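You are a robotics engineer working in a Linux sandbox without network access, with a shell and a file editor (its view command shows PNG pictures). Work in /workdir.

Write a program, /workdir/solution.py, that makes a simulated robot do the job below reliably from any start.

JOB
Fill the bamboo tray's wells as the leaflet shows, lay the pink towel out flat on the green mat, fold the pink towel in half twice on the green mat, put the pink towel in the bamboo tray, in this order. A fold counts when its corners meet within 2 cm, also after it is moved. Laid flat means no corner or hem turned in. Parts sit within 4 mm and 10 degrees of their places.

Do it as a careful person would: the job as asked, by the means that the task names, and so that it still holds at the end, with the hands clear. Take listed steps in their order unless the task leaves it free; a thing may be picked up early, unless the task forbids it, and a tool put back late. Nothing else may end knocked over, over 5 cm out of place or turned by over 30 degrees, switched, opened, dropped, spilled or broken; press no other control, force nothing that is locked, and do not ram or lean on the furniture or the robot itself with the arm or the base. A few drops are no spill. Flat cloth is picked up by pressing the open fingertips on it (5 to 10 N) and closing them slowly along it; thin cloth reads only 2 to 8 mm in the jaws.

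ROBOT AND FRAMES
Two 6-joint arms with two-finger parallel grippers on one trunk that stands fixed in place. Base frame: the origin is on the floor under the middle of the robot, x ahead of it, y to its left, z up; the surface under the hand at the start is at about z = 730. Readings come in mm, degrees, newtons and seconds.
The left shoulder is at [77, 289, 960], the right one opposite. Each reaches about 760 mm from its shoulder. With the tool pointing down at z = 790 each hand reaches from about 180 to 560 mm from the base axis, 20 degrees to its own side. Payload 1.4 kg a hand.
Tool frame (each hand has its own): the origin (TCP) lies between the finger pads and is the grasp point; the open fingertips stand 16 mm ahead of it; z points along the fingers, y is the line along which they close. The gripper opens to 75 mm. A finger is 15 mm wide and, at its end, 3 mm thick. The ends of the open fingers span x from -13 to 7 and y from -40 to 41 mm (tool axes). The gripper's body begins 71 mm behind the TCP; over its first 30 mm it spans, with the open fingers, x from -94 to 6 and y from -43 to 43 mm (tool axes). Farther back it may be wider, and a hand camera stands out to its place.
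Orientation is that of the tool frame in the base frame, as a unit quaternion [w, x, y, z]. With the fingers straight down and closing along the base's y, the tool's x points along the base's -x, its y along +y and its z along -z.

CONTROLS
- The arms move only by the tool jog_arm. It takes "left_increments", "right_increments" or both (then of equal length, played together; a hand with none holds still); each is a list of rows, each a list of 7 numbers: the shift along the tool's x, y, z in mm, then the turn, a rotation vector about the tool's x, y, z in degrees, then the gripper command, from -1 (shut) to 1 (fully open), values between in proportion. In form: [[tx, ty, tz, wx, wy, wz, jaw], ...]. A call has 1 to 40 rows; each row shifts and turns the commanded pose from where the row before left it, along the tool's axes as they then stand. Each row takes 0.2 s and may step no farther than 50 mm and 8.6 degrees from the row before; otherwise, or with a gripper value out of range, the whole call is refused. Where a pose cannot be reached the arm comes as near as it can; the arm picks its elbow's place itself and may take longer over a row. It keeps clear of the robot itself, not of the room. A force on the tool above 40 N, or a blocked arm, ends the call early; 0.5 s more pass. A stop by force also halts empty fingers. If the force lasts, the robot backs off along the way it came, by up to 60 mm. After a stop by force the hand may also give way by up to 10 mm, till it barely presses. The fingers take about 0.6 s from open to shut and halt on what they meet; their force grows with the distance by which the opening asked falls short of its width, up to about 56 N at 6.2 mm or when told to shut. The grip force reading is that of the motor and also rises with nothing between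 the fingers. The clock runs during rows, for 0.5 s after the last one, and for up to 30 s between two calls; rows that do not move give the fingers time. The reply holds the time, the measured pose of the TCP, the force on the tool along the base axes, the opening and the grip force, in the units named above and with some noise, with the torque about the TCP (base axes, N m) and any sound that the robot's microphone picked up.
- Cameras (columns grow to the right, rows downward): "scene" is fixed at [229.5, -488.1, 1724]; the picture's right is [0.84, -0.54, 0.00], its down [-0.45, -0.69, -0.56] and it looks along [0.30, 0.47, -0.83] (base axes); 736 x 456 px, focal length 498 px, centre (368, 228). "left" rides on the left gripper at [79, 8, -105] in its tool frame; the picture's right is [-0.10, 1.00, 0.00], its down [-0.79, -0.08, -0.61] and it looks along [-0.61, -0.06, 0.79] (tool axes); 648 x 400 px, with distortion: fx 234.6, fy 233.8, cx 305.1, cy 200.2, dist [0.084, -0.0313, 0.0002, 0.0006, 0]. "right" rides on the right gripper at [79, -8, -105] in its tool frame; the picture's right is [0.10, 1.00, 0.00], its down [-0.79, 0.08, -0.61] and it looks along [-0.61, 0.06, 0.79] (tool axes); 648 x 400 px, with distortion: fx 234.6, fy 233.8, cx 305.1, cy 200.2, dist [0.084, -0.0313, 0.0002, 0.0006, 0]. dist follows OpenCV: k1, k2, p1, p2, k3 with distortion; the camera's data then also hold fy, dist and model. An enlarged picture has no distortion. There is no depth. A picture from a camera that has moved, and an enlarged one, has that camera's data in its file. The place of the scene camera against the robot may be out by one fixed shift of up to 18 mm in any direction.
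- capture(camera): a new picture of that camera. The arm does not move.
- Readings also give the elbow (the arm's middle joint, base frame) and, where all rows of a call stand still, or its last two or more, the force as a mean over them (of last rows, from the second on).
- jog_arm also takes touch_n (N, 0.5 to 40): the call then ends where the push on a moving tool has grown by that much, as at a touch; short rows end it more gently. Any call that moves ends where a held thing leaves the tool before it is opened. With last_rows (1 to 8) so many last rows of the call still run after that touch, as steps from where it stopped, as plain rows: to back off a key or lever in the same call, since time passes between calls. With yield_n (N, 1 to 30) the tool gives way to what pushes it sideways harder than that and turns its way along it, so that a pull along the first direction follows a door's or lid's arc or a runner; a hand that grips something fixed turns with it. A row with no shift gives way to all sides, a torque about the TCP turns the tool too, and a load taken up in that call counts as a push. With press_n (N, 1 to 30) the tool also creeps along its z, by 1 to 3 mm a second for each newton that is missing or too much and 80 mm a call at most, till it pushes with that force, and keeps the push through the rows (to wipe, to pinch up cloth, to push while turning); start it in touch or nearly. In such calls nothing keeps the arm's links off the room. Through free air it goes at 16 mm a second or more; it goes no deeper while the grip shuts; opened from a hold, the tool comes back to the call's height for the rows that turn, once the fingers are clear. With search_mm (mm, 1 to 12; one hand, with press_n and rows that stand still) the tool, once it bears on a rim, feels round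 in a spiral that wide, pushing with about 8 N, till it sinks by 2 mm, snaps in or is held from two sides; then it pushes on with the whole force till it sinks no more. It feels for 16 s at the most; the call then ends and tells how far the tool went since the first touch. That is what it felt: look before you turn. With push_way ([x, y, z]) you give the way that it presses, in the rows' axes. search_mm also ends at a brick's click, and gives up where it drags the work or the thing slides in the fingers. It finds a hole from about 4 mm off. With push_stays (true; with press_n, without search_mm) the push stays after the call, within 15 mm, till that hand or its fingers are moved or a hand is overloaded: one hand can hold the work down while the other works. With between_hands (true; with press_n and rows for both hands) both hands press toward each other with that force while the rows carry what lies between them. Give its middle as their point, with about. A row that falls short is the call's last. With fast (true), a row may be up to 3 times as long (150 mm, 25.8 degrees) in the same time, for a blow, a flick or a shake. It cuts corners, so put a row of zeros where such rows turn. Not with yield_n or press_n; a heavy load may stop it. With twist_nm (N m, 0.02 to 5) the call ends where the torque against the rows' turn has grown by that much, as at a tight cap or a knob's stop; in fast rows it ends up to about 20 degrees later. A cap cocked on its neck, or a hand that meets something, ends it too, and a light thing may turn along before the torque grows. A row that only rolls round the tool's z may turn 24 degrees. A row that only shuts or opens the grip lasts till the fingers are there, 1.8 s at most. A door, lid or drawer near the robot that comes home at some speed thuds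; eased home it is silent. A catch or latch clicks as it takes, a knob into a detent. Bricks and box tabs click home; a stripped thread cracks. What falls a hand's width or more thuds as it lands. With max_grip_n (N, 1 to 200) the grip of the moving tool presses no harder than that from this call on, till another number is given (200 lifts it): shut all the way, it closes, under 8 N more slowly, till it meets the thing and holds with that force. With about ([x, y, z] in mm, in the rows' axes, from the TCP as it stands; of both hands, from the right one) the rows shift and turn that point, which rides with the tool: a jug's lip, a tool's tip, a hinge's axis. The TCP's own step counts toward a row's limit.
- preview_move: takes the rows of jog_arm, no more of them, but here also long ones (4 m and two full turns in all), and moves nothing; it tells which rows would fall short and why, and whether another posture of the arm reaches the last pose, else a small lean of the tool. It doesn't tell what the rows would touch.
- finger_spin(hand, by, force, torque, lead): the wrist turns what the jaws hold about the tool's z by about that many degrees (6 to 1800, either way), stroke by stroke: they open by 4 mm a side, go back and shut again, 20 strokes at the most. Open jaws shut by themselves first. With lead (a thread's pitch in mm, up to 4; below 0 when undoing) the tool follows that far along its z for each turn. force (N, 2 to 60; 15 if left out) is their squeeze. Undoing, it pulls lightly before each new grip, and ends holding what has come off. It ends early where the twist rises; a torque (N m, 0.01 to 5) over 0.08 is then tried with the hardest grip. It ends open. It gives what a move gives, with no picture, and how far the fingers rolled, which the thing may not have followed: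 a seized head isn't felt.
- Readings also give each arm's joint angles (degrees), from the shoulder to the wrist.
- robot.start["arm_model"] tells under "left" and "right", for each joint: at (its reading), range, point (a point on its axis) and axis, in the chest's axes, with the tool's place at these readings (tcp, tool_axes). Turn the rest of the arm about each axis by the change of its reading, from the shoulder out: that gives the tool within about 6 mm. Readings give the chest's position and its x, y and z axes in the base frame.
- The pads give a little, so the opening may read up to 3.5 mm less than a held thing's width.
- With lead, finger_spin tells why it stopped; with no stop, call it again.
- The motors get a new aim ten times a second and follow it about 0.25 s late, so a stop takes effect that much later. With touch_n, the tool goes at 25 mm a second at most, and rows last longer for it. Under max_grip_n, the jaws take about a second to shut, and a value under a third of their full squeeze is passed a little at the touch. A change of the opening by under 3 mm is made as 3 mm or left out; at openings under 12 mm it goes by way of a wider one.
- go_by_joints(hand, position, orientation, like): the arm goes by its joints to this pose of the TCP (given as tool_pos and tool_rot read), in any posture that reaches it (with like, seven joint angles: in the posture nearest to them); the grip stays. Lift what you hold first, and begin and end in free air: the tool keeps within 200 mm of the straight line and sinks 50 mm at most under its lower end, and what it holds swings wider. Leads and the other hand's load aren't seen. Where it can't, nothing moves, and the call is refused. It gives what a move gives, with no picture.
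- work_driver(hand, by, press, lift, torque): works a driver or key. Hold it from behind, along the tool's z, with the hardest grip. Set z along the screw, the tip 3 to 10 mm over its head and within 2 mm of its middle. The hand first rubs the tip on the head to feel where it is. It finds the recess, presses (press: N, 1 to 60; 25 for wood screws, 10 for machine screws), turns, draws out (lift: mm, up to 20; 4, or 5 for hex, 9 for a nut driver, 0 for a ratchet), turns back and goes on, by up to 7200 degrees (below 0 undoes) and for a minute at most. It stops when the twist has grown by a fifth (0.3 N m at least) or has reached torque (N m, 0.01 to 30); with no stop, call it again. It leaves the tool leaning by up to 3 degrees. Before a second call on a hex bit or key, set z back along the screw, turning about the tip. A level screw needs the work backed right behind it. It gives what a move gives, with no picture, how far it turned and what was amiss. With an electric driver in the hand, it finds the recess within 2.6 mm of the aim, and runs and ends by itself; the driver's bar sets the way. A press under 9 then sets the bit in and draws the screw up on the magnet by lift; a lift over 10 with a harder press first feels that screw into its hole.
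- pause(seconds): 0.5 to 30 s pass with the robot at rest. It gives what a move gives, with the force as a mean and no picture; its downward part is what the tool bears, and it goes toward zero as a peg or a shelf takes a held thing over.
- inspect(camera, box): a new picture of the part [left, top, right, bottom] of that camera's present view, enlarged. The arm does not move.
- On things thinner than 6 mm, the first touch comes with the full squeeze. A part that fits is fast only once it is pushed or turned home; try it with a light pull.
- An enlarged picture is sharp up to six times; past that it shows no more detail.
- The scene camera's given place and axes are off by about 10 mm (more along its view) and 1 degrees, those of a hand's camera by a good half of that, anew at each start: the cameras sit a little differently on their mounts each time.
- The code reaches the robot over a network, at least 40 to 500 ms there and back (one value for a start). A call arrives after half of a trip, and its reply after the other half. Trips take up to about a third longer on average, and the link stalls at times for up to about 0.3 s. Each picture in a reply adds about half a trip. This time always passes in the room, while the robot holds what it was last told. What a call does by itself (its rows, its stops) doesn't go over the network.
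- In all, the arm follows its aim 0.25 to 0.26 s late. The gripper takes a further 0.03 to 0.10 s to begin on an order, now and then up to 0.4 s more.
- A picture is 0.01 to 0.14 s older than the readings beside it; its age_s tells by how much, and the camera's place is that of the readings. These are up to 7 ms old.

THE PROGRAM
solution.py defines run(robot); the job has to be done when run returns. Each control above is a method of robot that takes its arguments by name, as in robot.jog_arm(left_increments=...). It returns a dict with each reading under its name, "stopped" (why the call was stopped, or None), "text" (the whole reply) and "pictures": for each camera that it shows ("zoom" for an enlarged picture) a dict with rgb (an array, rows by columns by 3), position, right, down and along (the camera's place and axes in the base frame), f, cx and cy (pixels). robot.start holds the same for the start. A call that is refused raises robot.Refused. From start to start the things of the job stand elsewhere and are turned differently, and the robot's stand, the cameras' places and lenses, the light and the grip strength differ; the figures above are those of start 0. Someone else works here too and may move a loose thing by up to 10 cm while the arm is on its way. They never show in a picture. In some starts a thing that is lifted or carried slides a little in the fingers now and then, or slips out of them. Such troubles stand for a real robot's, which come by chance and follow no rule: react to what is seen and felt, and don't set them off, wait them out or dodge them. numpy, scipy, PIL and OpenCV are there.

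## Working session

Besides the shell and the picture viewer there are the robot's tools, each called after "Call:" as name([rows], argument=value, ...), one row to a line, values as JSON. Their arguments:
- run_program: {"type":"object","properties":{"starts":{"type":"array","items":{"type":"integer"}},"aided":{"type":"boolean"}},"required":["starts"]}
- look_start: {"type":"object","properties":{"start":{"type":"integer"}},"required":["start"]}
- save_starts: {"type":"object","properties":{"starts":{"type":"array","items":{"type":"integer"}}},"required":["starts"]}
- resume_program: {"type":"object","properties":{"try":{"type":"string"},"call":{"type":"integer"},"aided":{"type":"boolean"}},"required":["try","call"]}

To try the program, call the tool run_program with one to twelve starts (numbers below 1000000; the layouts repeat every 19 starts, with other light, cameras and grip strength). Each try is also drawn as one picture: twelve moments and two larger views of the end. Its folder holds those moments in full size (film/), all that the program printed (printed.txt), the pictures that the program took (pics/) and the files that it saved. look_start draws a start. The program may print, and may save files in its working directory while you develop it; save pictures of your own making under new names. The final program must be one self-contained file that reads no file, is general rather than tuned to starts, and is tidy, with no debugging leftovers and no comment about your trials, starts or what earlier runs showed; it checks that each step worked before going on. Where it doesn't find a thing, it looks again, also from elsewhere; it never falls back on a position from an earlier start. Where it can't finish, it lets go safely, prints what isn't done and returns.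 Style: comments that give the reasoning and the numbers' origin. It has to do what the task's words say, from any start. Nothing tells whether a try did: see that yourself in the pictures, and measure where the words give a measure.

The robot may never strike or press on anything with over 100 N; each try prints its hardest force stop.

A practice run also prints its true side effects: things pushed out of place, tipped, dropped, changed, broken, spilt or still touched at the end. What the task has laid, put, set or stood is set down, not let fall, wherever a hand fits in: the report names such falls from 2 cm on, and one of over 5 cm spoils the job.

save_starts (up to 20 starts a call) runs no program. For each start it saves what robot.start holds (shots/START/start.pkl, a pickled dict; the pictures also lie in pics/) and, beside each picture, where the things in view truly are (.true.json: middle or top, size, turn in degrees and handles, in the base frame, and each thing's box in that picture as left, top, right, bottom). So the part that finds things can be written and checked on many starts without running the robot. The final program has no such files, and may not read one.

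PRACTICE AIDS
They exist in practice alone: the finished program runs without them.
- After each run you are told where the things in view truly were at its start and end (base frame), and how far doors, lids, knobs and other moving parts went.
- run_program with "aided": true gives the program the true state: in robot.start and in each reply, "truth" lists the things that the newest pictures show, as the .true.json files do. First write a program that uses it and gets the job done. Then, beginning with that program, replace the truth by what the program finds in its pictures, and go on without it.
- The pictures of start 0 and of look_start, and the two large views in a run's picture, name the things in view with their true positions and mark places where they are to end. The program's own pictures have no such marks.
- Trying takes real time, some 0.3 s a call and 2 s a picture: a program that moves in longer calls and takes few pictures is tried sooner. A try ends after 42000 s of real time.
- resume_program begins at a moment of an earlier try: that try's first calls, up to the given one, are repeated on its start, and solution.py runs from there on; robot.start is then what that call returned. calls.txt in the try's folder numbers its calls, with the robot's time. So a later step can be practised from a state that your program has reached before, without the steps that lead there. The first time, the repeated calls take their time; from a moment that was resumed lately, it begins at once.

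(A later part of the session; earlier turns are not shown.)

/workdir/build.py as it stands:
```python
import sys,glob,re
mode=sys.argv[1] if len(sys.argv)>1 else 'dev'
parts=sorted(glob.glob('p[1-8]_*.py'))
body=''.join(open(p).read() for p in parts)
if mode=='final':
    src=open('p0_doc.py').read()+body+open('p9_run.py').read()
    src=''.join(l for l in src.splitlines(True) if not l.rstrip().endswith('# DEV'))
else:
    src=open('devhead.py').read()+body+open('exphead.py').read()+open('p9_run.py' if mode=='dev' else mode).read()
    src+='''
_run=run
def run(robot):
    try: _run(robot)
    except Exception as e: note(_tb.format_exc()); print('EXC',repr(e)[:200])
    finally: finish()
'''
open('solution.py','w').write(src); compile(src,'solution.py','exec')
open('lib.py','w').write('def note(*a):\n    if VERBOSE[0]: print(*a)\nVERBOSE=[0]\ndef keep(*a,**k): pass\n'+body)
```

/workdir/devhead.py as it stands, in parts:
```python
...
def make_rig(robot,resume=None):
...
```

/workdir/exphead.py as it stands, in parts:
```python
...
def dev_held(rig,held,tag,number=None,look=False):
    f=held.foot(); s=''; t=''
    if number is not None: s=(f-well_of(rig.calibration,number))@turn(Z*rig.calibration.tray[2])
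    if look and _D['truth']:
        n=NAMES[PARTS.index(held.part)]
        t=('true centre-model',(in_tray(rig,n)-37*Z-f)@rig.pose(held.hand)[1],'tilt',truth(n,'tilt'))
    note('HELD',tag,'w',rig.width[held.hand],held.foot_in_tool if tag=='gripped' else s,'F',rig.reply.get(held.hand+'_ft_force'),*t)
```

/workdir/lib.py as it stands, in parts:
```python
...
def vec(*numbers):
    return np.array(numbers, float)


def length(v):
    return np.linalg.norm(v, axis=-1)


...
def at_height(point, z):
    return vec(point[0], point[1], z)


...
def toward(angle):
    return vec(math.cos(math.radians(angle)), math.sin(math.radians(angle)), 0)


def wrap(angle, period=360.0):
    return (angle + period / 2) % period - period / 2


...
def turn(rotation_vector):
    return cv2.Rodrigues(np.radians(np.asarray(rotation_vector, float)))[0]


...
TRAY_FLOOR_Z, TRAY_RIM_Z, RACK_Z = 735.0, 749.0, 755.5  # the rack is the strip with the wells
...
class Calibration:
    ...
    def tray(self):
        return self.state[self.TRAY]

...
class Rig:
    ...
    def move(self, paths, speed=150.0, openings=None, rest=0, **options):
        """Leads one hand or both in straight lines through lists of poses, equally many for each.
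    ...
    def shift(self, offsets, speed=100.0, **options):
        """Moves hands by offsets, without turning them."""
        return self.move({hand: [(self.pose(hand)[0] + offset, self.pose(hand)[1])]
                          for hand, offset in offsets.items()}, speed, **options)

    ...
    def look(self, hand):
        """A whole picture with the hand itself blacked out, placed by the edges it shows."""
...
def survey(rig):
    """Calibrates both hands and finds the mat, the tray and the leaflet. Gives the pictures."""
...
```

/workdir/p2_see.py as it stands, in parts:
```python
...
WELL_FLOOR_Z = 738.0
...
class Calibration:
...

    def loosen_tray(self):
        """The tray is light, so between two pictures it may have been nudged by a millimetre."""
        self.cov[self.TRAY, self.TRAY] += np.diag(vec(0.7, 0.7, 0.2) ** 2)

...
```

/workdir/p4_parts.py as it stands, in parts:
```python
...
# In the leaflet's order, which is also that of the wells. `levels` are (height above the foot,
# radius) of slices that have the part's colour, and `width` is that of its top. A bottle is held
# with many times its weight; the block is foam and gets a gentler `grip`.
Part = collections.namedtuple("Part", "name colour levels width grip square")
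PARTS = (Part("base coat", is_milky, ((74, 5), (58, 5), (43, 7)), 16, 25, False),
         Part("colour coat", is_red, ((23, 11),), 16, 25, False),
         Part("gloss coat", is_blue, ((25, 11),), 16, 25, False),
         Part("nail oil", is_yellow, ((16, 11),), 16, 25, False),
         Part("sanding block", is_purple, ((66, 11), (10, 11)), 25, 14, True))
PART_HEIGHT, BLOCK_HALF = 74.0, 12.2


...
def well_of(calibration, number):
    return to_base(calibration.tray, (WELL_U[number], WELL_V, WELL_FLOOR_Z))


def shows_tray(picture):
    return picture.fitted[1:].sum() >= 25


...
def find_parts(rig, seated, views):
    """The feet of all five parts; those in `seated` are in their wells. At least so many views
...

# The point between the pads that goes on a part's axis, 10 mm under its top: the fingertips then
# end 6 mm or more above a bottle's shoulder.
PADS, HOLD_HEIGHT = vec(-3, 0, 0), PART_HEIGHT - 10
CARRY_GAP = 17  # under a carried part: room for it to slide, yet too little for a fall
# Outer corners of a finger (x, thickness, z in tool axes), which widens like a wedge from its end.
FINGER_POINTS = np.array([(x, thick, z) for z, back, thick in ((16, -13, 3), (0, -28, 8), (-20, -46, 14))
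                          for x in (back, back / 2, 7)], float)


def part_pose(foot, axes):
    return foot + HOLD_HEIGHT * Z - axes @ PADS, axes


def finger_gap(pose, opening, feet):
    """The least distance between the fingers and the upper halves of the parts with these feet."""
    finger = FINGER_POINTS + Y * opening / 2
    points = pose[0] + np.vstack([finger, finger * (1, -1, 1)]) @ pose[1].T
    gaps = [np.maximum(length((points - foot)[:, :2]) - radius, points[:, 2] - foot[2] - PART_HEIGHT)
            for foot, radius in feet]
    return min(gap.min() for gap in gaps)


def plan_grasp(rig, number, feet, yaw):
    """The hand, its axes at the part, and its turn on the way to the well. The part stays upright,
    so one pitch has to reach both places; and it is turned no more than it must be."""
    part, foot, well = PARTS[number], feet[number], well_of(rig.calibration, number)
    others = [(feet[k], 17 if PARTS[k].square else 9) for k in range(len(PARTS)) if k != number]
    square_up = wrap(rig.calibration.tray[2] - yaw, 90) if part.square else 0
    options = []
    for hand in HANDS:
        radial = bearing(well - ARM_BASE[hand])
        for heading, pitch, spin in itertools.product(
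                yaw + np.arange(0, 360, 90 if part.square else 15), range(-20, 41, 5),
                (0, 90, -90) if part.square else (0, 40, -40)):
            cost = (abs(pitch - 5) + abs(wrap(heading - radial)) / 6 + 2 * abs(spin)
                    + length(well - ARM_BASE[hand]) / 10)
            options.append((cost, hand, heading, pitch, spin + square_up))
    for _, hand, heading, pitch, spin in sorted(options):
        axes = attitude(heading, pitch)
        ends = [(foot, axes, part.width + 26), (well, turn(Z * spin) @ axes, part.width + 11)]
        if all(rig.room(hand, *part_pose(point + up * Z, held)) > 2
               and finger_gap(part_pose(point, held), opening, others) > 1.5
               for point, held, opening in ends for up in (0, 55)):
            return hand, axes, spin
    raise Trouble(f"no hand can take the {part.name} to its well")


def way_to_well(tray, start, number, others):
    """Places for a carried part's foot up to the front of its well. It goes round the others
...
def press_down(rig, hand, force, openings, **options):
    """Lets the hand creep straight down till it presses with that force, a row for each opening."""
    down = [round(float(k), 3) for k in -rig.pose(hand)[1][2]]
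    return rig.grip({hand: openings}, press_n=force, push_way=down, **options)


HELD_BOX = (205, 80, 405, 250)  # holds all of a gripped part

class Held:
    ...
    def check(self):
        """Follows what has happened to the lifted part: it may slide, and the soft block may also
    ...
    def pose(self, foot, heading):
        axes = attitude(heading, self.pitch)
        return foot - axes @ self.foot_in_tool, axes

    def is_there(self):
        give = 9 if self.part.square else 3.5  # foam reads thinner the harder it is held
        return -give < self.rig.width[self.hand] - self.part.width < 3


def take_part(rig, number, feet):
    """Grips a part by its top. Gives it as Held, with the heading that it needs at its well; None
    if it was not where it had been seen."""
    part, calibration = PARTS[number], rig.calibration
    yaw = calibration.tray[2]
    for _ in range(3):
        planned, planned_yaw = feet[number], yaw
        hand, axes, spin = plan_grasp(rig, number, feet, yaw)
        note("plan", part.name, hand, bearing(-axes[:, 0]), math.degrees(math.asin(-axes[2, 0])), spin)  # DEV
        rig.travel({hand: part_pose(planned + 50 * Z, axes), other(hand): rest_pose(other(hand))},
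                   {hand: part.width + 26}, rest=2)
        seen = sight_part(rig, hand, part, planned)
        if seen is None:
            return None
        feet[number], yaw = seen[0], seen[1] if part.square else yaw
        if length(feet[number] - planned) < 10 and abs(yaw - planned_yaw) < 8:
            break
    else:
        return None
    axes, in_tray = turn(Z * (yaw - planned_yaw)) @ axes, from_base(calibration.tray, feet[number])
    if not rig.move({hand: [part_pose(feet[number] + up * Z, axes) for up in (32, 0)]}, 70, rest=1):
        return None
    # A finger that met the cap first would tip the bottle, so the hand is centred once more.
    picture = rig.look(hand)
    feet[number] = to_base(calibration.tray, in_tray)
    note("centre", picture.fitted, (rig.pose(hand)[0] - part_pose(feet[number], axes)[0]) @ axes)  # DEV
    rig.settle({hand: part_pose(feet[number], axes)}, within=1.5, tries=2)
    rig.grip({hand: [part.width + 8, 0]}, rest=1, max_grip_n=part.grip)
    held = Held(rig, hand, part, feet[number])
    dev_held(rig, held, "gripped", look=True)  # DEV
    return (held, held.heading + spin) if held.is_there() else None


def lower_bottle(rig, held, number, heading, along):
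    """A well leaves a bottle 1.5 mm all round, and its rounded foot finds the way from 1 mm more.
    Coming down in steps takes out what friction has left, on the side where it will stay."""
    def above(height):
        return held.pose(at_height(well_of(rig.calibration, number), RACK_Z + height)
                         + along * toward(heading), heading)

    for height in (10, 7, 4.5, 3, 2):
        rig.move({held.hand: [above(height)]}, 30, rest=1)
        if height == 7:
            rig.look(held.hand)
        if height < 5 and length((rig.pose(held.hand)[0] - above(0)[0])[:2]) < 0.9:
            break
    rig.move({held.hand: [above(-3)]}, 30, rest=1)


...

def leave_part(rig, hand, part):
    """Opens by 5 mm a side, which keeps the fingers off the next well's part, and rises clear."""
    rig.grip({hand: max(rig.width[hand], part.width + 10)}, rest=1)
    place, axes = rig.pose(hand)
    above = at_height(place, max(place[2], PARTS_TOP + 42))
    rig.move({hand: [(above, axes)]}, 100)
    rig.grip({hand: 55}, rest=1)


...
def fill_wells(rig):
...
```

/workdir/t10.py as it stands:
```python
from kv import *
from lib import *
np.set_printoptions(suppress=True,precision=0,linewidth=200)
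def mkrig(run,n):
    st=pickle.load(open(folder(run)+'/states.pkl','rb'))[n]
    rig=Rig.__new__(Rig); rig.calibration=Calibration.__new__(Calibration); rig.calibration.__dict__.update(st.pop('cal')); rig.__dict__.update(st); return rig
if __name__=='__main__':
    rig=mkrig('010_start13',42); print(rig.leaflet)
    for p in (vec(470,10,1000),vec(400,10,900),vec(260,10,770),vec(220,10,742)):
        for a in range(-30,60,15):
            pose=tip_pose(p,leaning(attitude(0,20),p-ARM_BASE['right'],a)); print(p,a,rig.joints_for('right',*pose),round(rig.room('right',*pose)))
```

View /workdir/start0/pics/000_scene.png

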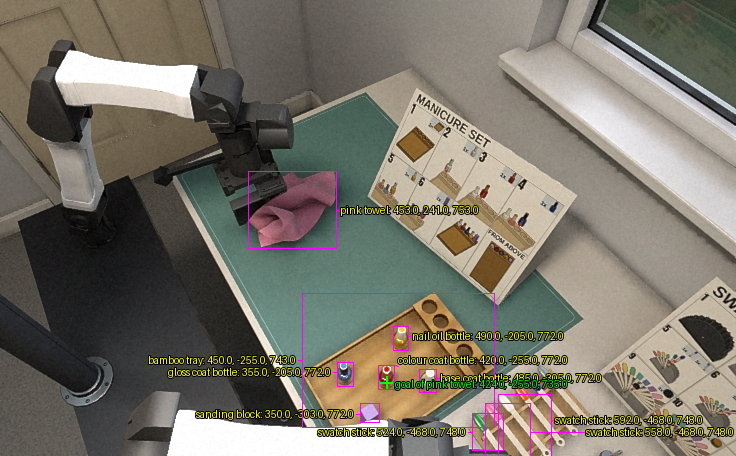

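```bash
cd /workdir && python - <<'E'
import re
s=open('p4_parts.py').read()
s=s.replace('''# radius) of slices that have the part's colour, and `width` is that of its top. A bottle is held
# with many times its weight; the block is foam and gets a gentler `grip`.
Part = collections.namedtuple("Part", "name colour levels width grip square")
PARTS = (Part("base coat", is_milky, ((74, 5), (58, 5), (43, 7)), 16, 25, False),
         Part("colour coat", is_red, ((23, 11),), 16, 25, False),
         Part("gloss coat", is_blue, ((25, 11),), 16, 25, False),
         Part("nail oil", is_yellow, ((16, 11),), 16, 25, False),
         Part("sanding block", is_purple, ((66, 11), (10, 11)), 25, 14, True))
PART_HEIGHT, BLOCK_HALF = 74.0, 12.2
''','''# radius) of slices that have the part's colour, and `width` is that of its top. It is gripped at
# the height `hold` with the force `grip`: a bottle by its cap, the fingertips ending 6 mm or more
# above its shoulder, and the block low and firmly, so that a push on its foot cannot tilt it.
Part = collections.namedtuple("Part", "name colour levels width hold grip square")
PARTS = (Part("base coat", is_milky, ((74, 5), (58, 5), (43, 7)), 16, 64, 25, False),
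         Part("colour coat", is_red, ((23, 11),), 16, 64, 25, False),
         Part("gloss coat", is_blue, ((25, 11),), 16, 64, 25, False),
         Part("nail oil", is_yellow, ((16, 11),), 16, 64, 25, False),
         Part("sanding block", is_purple, ((66, 11), (10, 11)), 25, 48, 35, True))
PART_HEIGHT, SHOULDER_HEIGHT, BLOCK_HALF = 74.0, 39.3, 12.2
''')
s=s.replace('''# The point between the pads that goes on a part's axis, 10 mm under its top: the fingertips then
# end 6 mm or more above a bottle's shoulder.
PADS, HOLD_HEIGHT = vec(-3, 0, 0), PART_HEIGHT - 10
''','''PADS = vec(-3, 0, 0)  # the middle of the pads, which goes on a part's axis
''')
s=s.replace('''def part_pose(foot, axes):
    return foot + HOLD_HEIGHT * Z - axes @ PADS, axes


def finger_gap(pose, opening, feet):
    """The least distance between the fingers and the upper halves of the parts with these feet."""
    finger = FINGER_POINTS + Y * opening / 2
    points = pose[0] + np.vstack([finger, finger * (1, -1, 1)]) @ pose[1].T
    gaps = [np.maximum(length((points - foot)[:, :2]) - radius, points[:, 2] - foot[2] - PART_HEIGHT)
            for foot, radius in feet]
    return min(gap.min() for gap in gaps)
''','''def part_pose(part, foot, axes):
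    return foot + part.hold * Z - axes @ PADS, axes


def finger_gap(pose, opening, cylinders):
    """The least distance between the fingers and upright cylinders (foot, radius, height)."""
    finger = FINGER_POINTS + Y * opening / 2
    points = pose[0] + np.vstack([finger, finger * (1, -1, 1)]) @ pose[1].T
    return min(np.maximum(length((points - foot)[:, :2]) - radius, points[:, 2] - foot[2] - height).min()
               for foot, radius, height in cylinders)
''')
s=s.replace('''    others = [(feet[k], 17 if PARTS[k].square else 9) for k in range(len(PARTS)) if k != number]
''','''    others = [(feet[k], radius, height) for k in range(len(PARTS)) if k != number
              for radius, height in ((17 if PARTS[k].square else 9, PART_HEIGHT), (15, SHOULDER_HEIGHT))]
''')
s=s.replace('part_pose(point + up * Z, held)','part_pose(part, point + up * Z, held)').replace('finger_gap(part_pose(point, held)','finger_gap(part_pose(part, point, held)')
s=s.replace('''for point, held, opening in ends for up in (0, 55)):''','''for point, held, opening in ends for up in (0, 119 - part.hold)):''')
s=s.replace('part_pose(planned + 50 * Z, axes)','part_pose(part, planned + (114 - part.hold) * Z, axes)')
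s=s.replace('[part_pose(feet[number] + up * Z, axes) for up in (32, 0)]','[part_pose(part, feet[number] + up * Z, axes) for up in (96 - part.hold, 0)]')
s=s.replace('part_pose(feet[number], axes)','part_pose(part, feet[number], axes)')
s=s.replace('HELD_BOX = (205, 80, 405, 250)','HELD_BOX = (205, 80, 405, 275)')
s=s.replace('''np.array([(x, thick, z) for z, back, thick in ((16, -13, 3), (0, -28, 8), (-20, -46, 14))
                          for x in (back, back / 2, 7)], float)''','''np.array([(x, thick, z) for z, back, thick in ((16, -13, 3), (8, -20, 5.5), (0, -28, 8), (-20, -46, 14))
                          for x in (back, back / 2, 0, 7)], float)''')
open('p4_parts.py','w').write(s)
E
cat > exp.py <<'E'
def run(robot):
    rig=make_rig(robot)
    survey(rig)
    feet=find_parts(rig,set(),2); number=4
    held,heading=take_part(rig,4,feet); hand=held.hand
    way = way_to_well(rig.calibration.tray, feet[4], number, feet[:4])
    stages = list(zip(way, np.linspace(held.heading, heading, len(way))))
    rig.move({hand: [held.pose(*stages[0])]}, 50, rest=1); held.check()
    rig.move({hand: [held.pose(*stage) for stage in stages]}, 110)
    for off in ((2.5,0),(0,2.5),(-2.5,-2.5),(0,0)):
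        def above(h): return held.pose(at_height(well_of(rig.calibration,4),RACK_Z+h)+turn(Z*heading)@vec(*off,0),heading+wrap(rig.calibration.tray[2]-heading,90))
        rig.move({hand:[above(17)]},80,rest=2); rig.look(hand); held.check(); dev_held(rig,held,f'hover {off}',4,look=True)
        for h in (10,6,3):
            rig.move({hand:[above(h)]},30,rest=1)
        dev_held(rig,held,'low',4)
        press_down(rig,hand,3,[0]*6,search_mm=6); dev_held(rig,held,'searched',4)
        rig.shift({hand:(RACK_Z-held.foot()[2]+10)*Z},40)
E
python build.py exp.py && python t19.py | cut -c1-220 | sed 's/lf.*|//'
```

```text
0  X 0.2
1  r h90 p5 s0 n14 0.1
2  r h-90 p5 s0 n14 0.1
3  X 0.2
4  r h5 p5 s0 n14 0.1
5  r h5 p5 s0 n14 0.1
6  X 0.3
7  X 0.2
8  r h-19 p15 s0 n14 0.1
9  r h-90 p5 s0 n14 0.1
10  r h-90 p5 s0 n14 0.1
11  r h90 p5 s0 n14 0.1
12  r h-88 p5 s0 n14 0.1
14  r h90 p5 s0 n14 0.1
17  X 0.2
```

Call:
run_program(starts=[4,5,6], aided=true)

```text
start 4: the program ran to its end; ended at 132 s after 66 calls; force stops 0; side effects: mani buffer is still touched; picture: runs/042_start4/film.png
truly, at the start (base frame, mm): base coat bottle middle [378.0, -283.0, 772.0], turned -175.0 degrees; colour coat bottle middle [422.0, -214.0, 772.0], turned -175.0 degrees; gloss coat bottle middle [466.0, -145.0, 772.0], turned -175.0 degrees; nail oil bottle middle [478.0, -279.0, 772.0], turned -175.0 degrees; sanding block middle [368.0, -149.0, 772.0], turned -175.0 degrees; pink towel middle [493.0, 240.0, 751.0], its own corners [[572.0, 317.0, 733.0], [453.0, 256.0, 732.0], [382.0, 179.0, 733.0], [642.0, 247.0, 733.0]], 29% lying open; green mat top [510.0, 15.0, 730.0], turned 90.0 degrees; bamboo tray top [423.0, -218.0, 735.0], turned -175.0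 degrees; swatch stick middle [474.0, -518.0, 748.0], turned 89.0 degrees; swatch stick middle [508.0, -518.0, 748.0], turned 90.0 degrees; bamboo tray middle [425.0, -244.0, 743.0], turned -175.0 degrees; swatch stick middle [541.0, -518.0, 748.0], turned 91.0 degrees; stick rest middle [560.0, -520.0, 737.0], turned -90.0 degrees; swatch stick middle [579.0, -518.0, 748.0], turned 89.0 degrees; swatch stick middle [613.0, -518.0, 748.0], turned 90.0 degrees
truly, at the end (base frame, mm): base coat bottle middle [378.0, -282.0, 772.0], turned -175.0 degrees; colour coat bottle middle [422.0, -213.0, 772.0], turned -175.0 degrees; gloss coat bottle middle [466.0, -144.0, 772.0], turned -175.0 degrees; nail oil bottle middle [478.0, -278.0, 772.0], turned -175.0 degrees; sanding block middle [357.0, -389.0, 802.0], turned -175.0 degrees; pink towel middle [493.0, 240.0, 751.0], its own corners [[572.0, 317.0, 733.0], [453.0, 256.0, 732.0], [382.0, 179.0, 733.0], [642.0, 247.0, 733.0]], 29% lying open; green mat top [510.0, 15.0, 730.0], turned 90.0 degrees; bamboo tray top [422.0, -216.0, 735.0], turned -175.0 degrees; bamboo tray middle [425.0, -243.0, 743.0], turned -175.0 degrees; swatch stick middle [474.0, -518.0, 748.0], turned 89.0 degrees; swatch stick middle [508.0, -518.0, 748.0], turned 90.0 degrees; swatch stick middle [541.0, -518.0, 748.0], turned 91.0 degrees; stick rest middle [560.0, -520.0, 737.0], turned -90.0 degrees; swatch stick middle [579.0, -518.0, 748.0], turned 89.0 degrees; swatch stick middle [613.0, -518.0, 748.0], turned 90.0 degrees; swatch stick middle [646.0, -518.0, 748.0], turned 91.0 degrees

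start 5: the program ran to its end; ended at 167 s after 66 calls; force stops 0; side effects: mani buffer is still touched; picture: runs/042_start5/film.png
truly, at the start (base frame, mm): base coat bottle middle [461.0, -335.0, 772.0], turned -175.0 degrees; colour coat bottle middle [506.0, -266.0, 772.0], turned -175.0 degrees; gloss coat bottle middle [550.0, -197.0, 772.0], turned -175.0 degrees; nail oil bottle middle [561.0, -332.0, 772.0], turned -175.0 degrees; sanding block middle [452.0, -200.0, 772.0], turned -175.0 degrees; pink towel middle [548.0, 156.0, 753.0], its own corners [[587.0, 258.0, 733.0], [492.0, 160.0, 733.0], [445.0, 90.0, 733.0], [692.0, 205.0, 734.0]], 28% lying open; green mat top [560.0, -35.0, 730.0], turned 90.0 degrees; bamboo tray top [506.0, -270.0, 735.0], turned -175.0 degrees; swatch stick middle [524.0, -568.0, 748.0], turned 89.0 degrees; bamboo tray middle [508.0, -296.0, 743.0], turned -175.0 degrees; swatch stick middle [558.0, -568.0, 748.0], turned 90.0 degrees; swatch stick middle [591.0, -568.0, 748.0], turned 91.0 degrees
truly, at the end (base frame, mm): base coat bottle middle [464.0, -340.0, 772.0], turned -174.0 degrees; colour coat bottle middle [507.0, -270.0, 772.0], turned -174.0 degrees; gloss coat bottle middle [550.0, -201.0, 772.0], turned -174.0 degrees; nail oil bottle middle [564.0, -335.0, 772.0], turned -174.0 degrees; sanding block middle [437.0, -451.0, 802.0], turned -173.0 degrees; pink towel middle [548.0, 156.0, 753.0], its own corners [[587.0, 258.0, 733.0], [492.0, 160.0, 733.0], [445.0, 90.0, 733.0], [692.0, 205.0, 734.0]], 28% lying open; green mat top [560.0, -35.0, 730.0], turned 90.0 degrees; bamboo tray top [508.0, -274.0, 735.0], turned -174.0 degrees; swatch stick middle [524.0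, -568.0, 748.0], turned 89.0 degrees; bamboo tray middle [510.0, -300.0, 743.0], turned -174.0 degrees; swatch stick middle [558.0, -568.0, 748.0], turned 90.0 degrees; swatch stick middle [591.0, -568.0, 748.0], turned 91.0 degrees; stick rest middle [610.0, -570.0, 737.0], turned -90.0 degrees; swatch stick middle [629.0, -568.0, 748.0], turned 89.0 degrees; swatch stick middle [663.0, -568.0, 748.0], turned 90.0 degrees; swatch stick middle [696.0, -568.0, 748.0], turned 91.0 degrees

start 6: the program ran to its end; ended at 152 s after 66 calls; force stops 0; side effects: mani buffer is still touched; picture: runs/042_start6/film.png
truly, at the start (base frame, mm): base coat bottle middle [535.0, -405.0, 772.0], turned -90.0 degrees; colour coat bottle middle [470.0, -355.0, 772.0], turned -90.0 degrees; gloss coat bottle middle [405.0, -305.0, 772.0], turned -90.0 degrees; nail oil bottle middle [540.0, -305.0, 772.0], turned -90.0 degrees; sanding block middle [400.0, -403.0, 772.0], turned -90.0 degrees; pink towel middle [584.0, 148.0, 753.0], its own corners [[656.0, 228.0, 733.0], [540.0, 166.0, 733.0], [472.0, 119.0, 733.0], [735.0, 155.0, 733.0]], 28% lying open; green mat top [610.0, -35.0, 730.0], turned 90.0 degrees; bamboo tray top [473.0, -355.0, 735.0], turned -90.0 degrees; bamboo tray middle [500.0, -355.0, 743.0], turned -90.0 degrees; swatch stick middle [574.0, -568.0, 748.0], turned 89.0 degrees; swatch stick middle [608.0, -568.0, 748.0], turned 90.0 degrees
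truly, at the end (base frame, mm): base coat bottle middle [536.0, -406.0, 772.0], turned -90.0 degrees; colour coat bottle middle [471.0, -356.0, 772.0], turned -90.0 degrees; gloss coat bottle middle [406.0, -306.0, 772.0], turned -90.0 degrees; nail oil bottle middle [541.0, -306.0, 772.0], turned -90.0 degrees; sanding block middle [635.0, -441.0, 794.0], turned -90.0 degrees; pink towel middle [584.0, 148.0, 753.0], its own corners [[656.0, 228.0, 733.0], [540.0, 166.0, 733.0], [472.0, 119.0, 733.0], [735.0, 155.0, 733.0]], 28% lying open; green mat top [610.0, -35.0, 730.0], turned 90.0 degrees; bamboo tray top [475.0, -356.0, 735.0], turned -90.0 degrees; swatch stick middle [641.0, -568.0, 748.0], turned 91.0 degrees; swatch stick middle [608.0, -568.0, 748.0], turned 90.0 degrees; swatch stick middle [679.0, -568.0, 748.0], turned 89.0 degrees; swatch stick middle [574.0, -568.0, 748.0], turned 89.0 degrees; bamboo tray middle [501.0, -356.0, 743.0], turned -90.0 degrees; stick rest middle [660.0, -570.0, 737.0], turned -90.0 degrees; swatch stick middle [713.0, -568.0, 748.0], turned 90.0 degrees; swatch stick middle [746.0, -568.0, 748.0], turned 91.0 degrees
```

```bash
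cd /workdir && for s in 4 5 6; do echo == $s; ./lg 042_start$s 'HELD|search_mm|plan|Error|Trouble' 330 | sed 's/push_way[^]]*]//; s/r \[.*g[0-9.]* //'; done
```

```text
== 4
#24 28s plan sanding block right 6.0 5.0 0.0
#31 37s HELD gripped w 17.5 [ 0.6 -0.  46.2] F [1.5, 0.8, 2.2] true centre-model [ 1.7 -0.8 -1.2] tilt 1
#37 44s HELD hover (2.5, 0) w 17.5 [-5.7 -1.8 35.3] F [-3.4, 0.0, 0.7] true centre-model [-0.1 -0.7 -0.7] tilt 1
#40 49s HELD low w 17.5 [-2.2 -0.5 20.1] F [-2.3, 0.2, -0.1]
#41 68s   jog 6 {'press_n': 3, ', 'search_mm': 6} ['the right tool went since the first touch: [-3.9, 5.5, -17.6]']
#41 68s HELD searched w 17.5 [-0.2 -6.3 -0.7] F [0.8, -1.2, 7.3]
#45 72s HELD hover (0, 2.5) w 17.5 [-0.7 -3.9 33.5] F [-2.0, 0.5, 0.3] true centre-model [ 0.8 -1.4 -1.6] tilt 1
#48 76s HELD low w 17.5 [ 1.8 -4.4 19. ] F [-2.6, 0.8, 0.2]
#49 87s   jog 6 {'press_n': 3, ', 'search_mm': 6} ['the right tool went since the first touch: [3.6, -4.0, -17.8]', 'stopped in row 6 (right hand): it sank and bears again, or is held from two sides; the commanded pose is now the measured one
#49 87s HELD searched w 17.5 [-1.8  1.4 -0.5] F [-0.4, 0.4, 3.4]
#53 90s HELD hover (-2.5, -2.5) w 17.5 [ 4.9  2.  33.1] F [1.5, 0.1, -0.8] true centre-model [-0.4 -0.1 -1.8] tilt 0
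#56 95s HELD low w 17.5 [ 3.   2.2 19.9] F [-0.1, -0.5, -0.1]
#57 111s   jog 6 {'press_n': 3, ', 'search_mm': 6} ['the right tool went since the first touch: [3.3, -1.8, -17.7]', 'stopped in row 6 (right hand): it sank and bears again, or is held from two sides; the commanded pose is now the measured one
#57 111s HELD searched w 17.5 [-0.1  4.2 -1.2] F [0.5, 0.9, 4.8]
#61 114s HELD hover (0, 0) w 17.5 [ 2.1 -0.1 34.7] F [2.5, -1.0, -1.4] true centre-model [ 0.4 -0.3 -0.3] tilt 0
#64 119s HELD low w 17.5 [ 2.2 -0.6 19.8] F [0.3, 0.2, 1.4]
#65 130s   jog 6 {'press_n': 3, ', 'search_mm': 6} ['the right tool went since the first touch: [3.5, -3.9, -18.0]', 'stopped in row 6 (right hand): it sank and bears again, or is held from two sides; the commanded pose is now the measured one'
#65 130s HELD searched w 17.5 [-1.2  4.7 -0.8] F [-0.6, 1.6, 5.0]
== 5
#24 35s plan sanding block right 4.2 5.0 0.0
#31 46s HELD gripped w 16.8 [ 0.6  0.  48.2] F [-2.3, 0.5, 0.4] true centre-model [ 0.3  0.5 -1. ] tilt 0
#37 54s HELD hover (2.5, 0) w 16.8 [-1.3 -3.  33.7] F [-3.2, 1.7, -0.4] true centre-model [ 1.3  0.6 -1.5] tilt 0
#40 60s HELD low w 16.8 [-1.5 -1.6 19.6] F [-2.1, 0.6, -0.1]
#41 81s   jog 6 {'press_n': 3, ', 'search_mm': 6} ['the right tool went since the first touch: [2.1, 0.4, 1.2]']
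#41 81s HELD searched w 17.0 [-1.2 -0.2  0.6] F [-6.5, 4.2, 5.3]
#45 85s HELD hover (0, 2.5) w 16.8 [-2.9  0.6 32.3] F [2.8, -1.3, -0.9] true centre-model [10.5  4.1 -0.8] tilt 0
#48 92s HELD low w 16.8 [-1.6 -1.6 21.9] F [-4.3, 1.0, -0.3]
#49 109s   jog 6 {'press_n': 3, ', 'search_mm': 6} ['the right tool went since the first touch: [-9.2, 9.3, 0.0]']
#49 109s HELD searched w 16.8 [  9.3 -11.7  17.4] F [-2.5, 1.2, 4.3]
#53 112s HELD hover (-2.5, -2.5) w 16.8 [ 2.7  0.8 32.3] F [-2.7, 0.9, 0.7] true centre-model [ 8.7  5.7 -1.5] tilt 0
#56 118s HELD low w 16.8 [ 2.3  1.7 19.6] F [0.2, -0.8, 1.7]
#57 134s   jog 6 {'press_n': 3, ', 'search_mm': 6} ['the right tool went since the first touch: [-7.4, 11.6, 0.0]']
#57 134s HELD searched w 16.8 [  9.6 -10.3  17.1] F [-3.6, 0.5, 7.8]
#61 137s HELD hover (0, 0) w 16.8 [ 7.1 -6.7 32.3] F [-0.3, 0.4, 0.3] true centre-model [ 1.1 -0.1 -1.8] tilt 1
#64 143s HELD low w 16.8 [ 0.3 -0.9 20.9] F [-2.1, 1.3, 0.3]
#65 165s   jog 6 {'press_n': 3, ', 'search_mm': 6} ['the right tool went since the first touch: [-1.0, -4.7, 0.4]']
#65 165s HELD searched w 17.0 [-0.8  5.9 -0.8] F [3.7, 1.0, 5.6]
== 6
#24 29s plan sanding block right 0.5 30.0 0.0
#31 39s HELD gripped w 17.2 [20.2  0.  42.4] F [-1.4, 0.1, 0.0] true centre-model [ 0.8 -0.7 -1.6] tilt 0
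#37 47s HELD hover (2.5, 0) w 17.2 [ 1.3 -0.9 33.6] F [-6.9, 1.2, 0.1] true centre-model [-1.2  0.1  3.7] tilt 1
#40 52s HELD low w 17.2 [-1.5 -1.9 18.4] F [-2.3, 0.0, -0.4]
#41 71s   jog 6 {'press_n': 3, ', 'search_mm': 6} ['the right tool went since the first touch: [0.4, 3.0, 0.0]']
#41 71s HELD searched w 17.2 [-1.6 -1.8  2. ] F [-8.4, 2.5, 6.1]
#45 74s HELD hover (0, 2.5) w 17.2 [-1.9  0.9 29.2] F [1.0, 0.4, -1.6] true centre-model [-1.6 -0.2  3.4] tilt 0
#48 79s HELD low w 17.2 [ 0.3  6.7 28.7] F [-7.7, 1.5, 1.4]
#49 97s   jog 6 {'press_n': 3, ', 'search_mm': 6} ['the right tool went since the first touch: [-1.4, -7.3, -0.3]']
#49 97s HELD searched w 17.2 [ 8.4  1.2 18.2] F [-5.7, 3.4, 1.2]
#53 100s HELD hover (-2.5, -2.5) w 17.2 [ 7.1 -5.9 33.8] F [-5.3, 1.6, -0.1] true centre-model [-1.6  0.8  3. ] tilt 1
#56 105s HELD low w 17.2 [ 3.6 -0.1 20.7] F [-5.7, 1.6, 0.6]
#57 122s   jog 6 {'press_n': 3, ', 'search_mm': 6} ['the right tool went since the first touch: [-4.6, -3.1, -17.4]', 'stopped in row 6 (right hand): it sank and bears again, or is held from two sides; the commanded pose is now the measured o
#57 122s HELD searched w 17.2 [ 6.6 -2.8  3.3] F [-1.3, 0.4, 3.2]
#61 126s HELD hover (0, 0) w 17.2 [ 0.2 -0.4 35. ] F [-7.0, 1.8, 0.8] true centre-model [-1.1  0.9  3. ] tilt 0
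#64 131s HELD low w 17.2 [-0.6 -1.  18.5] F [-2.4, 0.5, -1.0]
#65 150s   jog 6 {'press_n': 3, ', 'search_mm': 6} ['the right tool went since the first touch: [-1.0, -1.4, 0.2]']
#65 150s HELD searched w 17.2 [ 3.7 -3.3  2.8] F [1.8, 0.9, 2.8]
```

```bash
cd /workdir && python - <<'E'
s=open('p4_parts.py').read()
s=s.replace('25, 48, 35, True','25, 54, 33, True')
s=s.replace('(well, turn(Z * spin) @ axes, part.width + 11)','(well, turn(Z * spin) @ axes, part.width + 9)')
s=s.replace('''Opens by 5 mm a side''','''Opens by 4 mm a side''').replace('part.width + 10)}, rest=1)','part.width + 8)}, rest=1)')
s=s.replace('give = 9 if self.part.square','give = 11 if self.part.square')
a=s.index('def lower_bottle'); b=s.index('def leave_part')
s=s[:a]+'''def lower_part(rig, held, number, heading, along):
    """Brings the foot down to the mouth of its well, `along` mm off in the pads' direction. Coming
    down in steps takes out what friction has left, on the side where it will stay."""
    def above(height):
        return held.pose(at_height(well_of(rig.calibration, number), RACK_Z + height)
                         + along * toward(heading), heading)

    for height in (10, 7, 4.5, 3, 2):
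        rig.move({held.hand: [above(height)]}, 30, rest=1)
        if height == 7:
            rig.look(held.hand)
        if height < 5 and length((rig.pose(held.hand)[0] - above(0)[0])[:2]) < 0.9:
            break
    rig.move({held.hand: [above(-3)]}, 30, rest=1)


def sink_part(rig, held, number, heading):
    """Lowers the held part into its well, aiming by pictures of the rack. True once it is in.
    A bottle has 1.5 mm all round and its rounded foot finds the way from 1 mm more; the pads centre
    it between them but not along them, so if it lands on the rim it is tried a step farther along.
    The block has only 1 mm and a sharp edge, but is held firmly enough to feel its way in."""
    hand, square = held.hand, held.part.square

    def depth():
        return RACK_Z - held.foot()[2]

    for along in (0, 0, -2.3, 2.3) if square else (0, -2.3, 2.3, -4.6, 4.6, 0):
        above = at_height(well_of(rig.calibration, number), RACK_Z + CARRY_GAP)
        rig.move({hand: [held.pose(above, heading)]}, 80, rest=2)
        if not shows_tray(rig.look(hand)) or not held.check():
            return False
        dev_held(rig, held, "hover", number, look=True)  # DEV
        heading += wrap(rig.calibration.tray[2] - heading, 90) * square
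        lower_part(rig, held, number, heading, along)
        before = -math.inf
        while before + 3 < depth() < RACK_Z - WELL_FLOOR_Z - 2:
            before = depth()
            press_down(rig, hand, 3, [0] * 10)
            dev_held(rig, held, f"pressed {along}", number)  # DEV
        if square and depth() < 8:
            press_down(rig, hand, 3, [0] * 6, search_mm=5)
            rig.calibration.loosen_tray(6)
            dev_held(rig, held, f"pressed search", number)  # DEV
        if depth() >= 12:
            return held.is_there()
        rig.calibration.loosen_tray(2)
        rig.shift({hand: (depth() + 8) * Z}, 40)
    return False


'''+s[b:]
open('p4_parts.py','w').write(s)
s=open('p2_see.py').read()
s=s.replace('''    def loosen_tray(self):
        """The tray is light, so between two pictures it may have been nudged by a millimetre."""
        self.cov[self.TRAY, self.TRAY] += np.diag(vec(0.7, 0.7, 0.2) ** 2)''','''    def loosen_tray(self, distance=0.7):
        """The tray is light, so since the last picture it may have been nudged by this much."""
        self.cov[self.TRAY, self.TRAY] += np.diag((distance * vec(1, 1, 0.3)) ** 2)''')
open('p2_see.py','w').write(s)
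E
cat > exp.py <<'E'
def run(robot):
    rig=make_rig(robot)
    survey(rig)
    fill_wells(rig)
E
python build.py exp.py && python t19.py | cut -c1-220 | sed 's/lf[^|]*|//'
```

```text
0  r h15 p20 s0 n11 | r h15 p15 s0 n11 | r h-0 p15 s0 n15 | r h-0 p15 s0 n8 | r h-0 p15 s0 n14 0.1
1  r h30 p5 s0 n11 | r h30 p5 s0 n11 | r h75 p5 s0 n15 | r h15 p5 s0 n8 | r h90 p5 s0 n14 0.1
2  r h-0 p5 s0 n11 | r h-0 p5 s0 n11 | r h-0 p5 s0 n15 | r h-15 p5 s0 n8 | r h-90 p5 s0 n14 0.1
3  r h-0 p15 s0 n11 | r h-0 p15 s0 n11 | r h-0 p15 s0 n15 | r h-15 p15 s0 n8 | r h-0 p20 s0 n14 0.1
4  r h-10 p5 s0 n12 | r h-10 p5 s0 n11 | r h-10 p5 s0 n15 | r h-10 p5 s0 n8 | r h5 p5 s0 n14 0.1
5  r h-10 p20 s0 n12 | r h-10 p10 s0 n11 | r h-10 p10 s0 n15 | r h-10 p10 s0 n8 | r h5 p5 s0 n14 0.1
6  r h-0 p25 s0 n11 | r h-0 p25 s0 n11 | r h-0 p25 s0 n15 | r h-15 p30 s0 n8 | r h-0 p30 s0 n14 0.3
7  r h29 p20 s0 n11 | r h14 p20 s0 n11 | r h14 p20 s0 n14 | r h14 p20 s0 n8 | r h14 p20 s0 n14 0.2
8  r h11 p5 s0 n12 | r h-4 p5 s0 n11 | r h11 p25 s0 n15 | r h-4 p5 s0 n8 | r h-19 p15 s0 n14 0.1
9  r h15 p5 s0 n11 | r h-0 p5 s0 n11 | r h-0 p5 s0 n15 | r h-0 p5 s0 n8 | r h-0 p15 s0 n14 0.1
10  r h15 p5 s0 n11 | r h15 p5 s0 n11 | r h-45 p5 s0 n15 | r h-0 p5 s0 n8 | r h-90 p5 s0 n14 0.1
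11  r h15 p10 s0 n11 | r h-15 p5 s0 n11 | r h15 p5 s0 n15 | r h-0 p5 s0 n8 | r h-0 p15 s0 n14 0.1
12  r h2 p5 s0 n11 | r h2 p5 s0 n11 | r h2 p5 s0 n15 | r h-28 p5 s0 n8 | r h2 p15 s0 n14 0.1
14  r h30 p15 s0 n11 | r h15 p10 s0 n11 | r h15 p10 s0 n15 | r h15 p5 s0 n8 | r h-0 p15 s0 n14 0.1
17  r h15 p15 s0 n11 | r h-0 p15 s0 n11 | r h-0 p15 s0 n15 | r h-0 p15 s0 n8 | r h-0 p15 s0 n14 0.1
```

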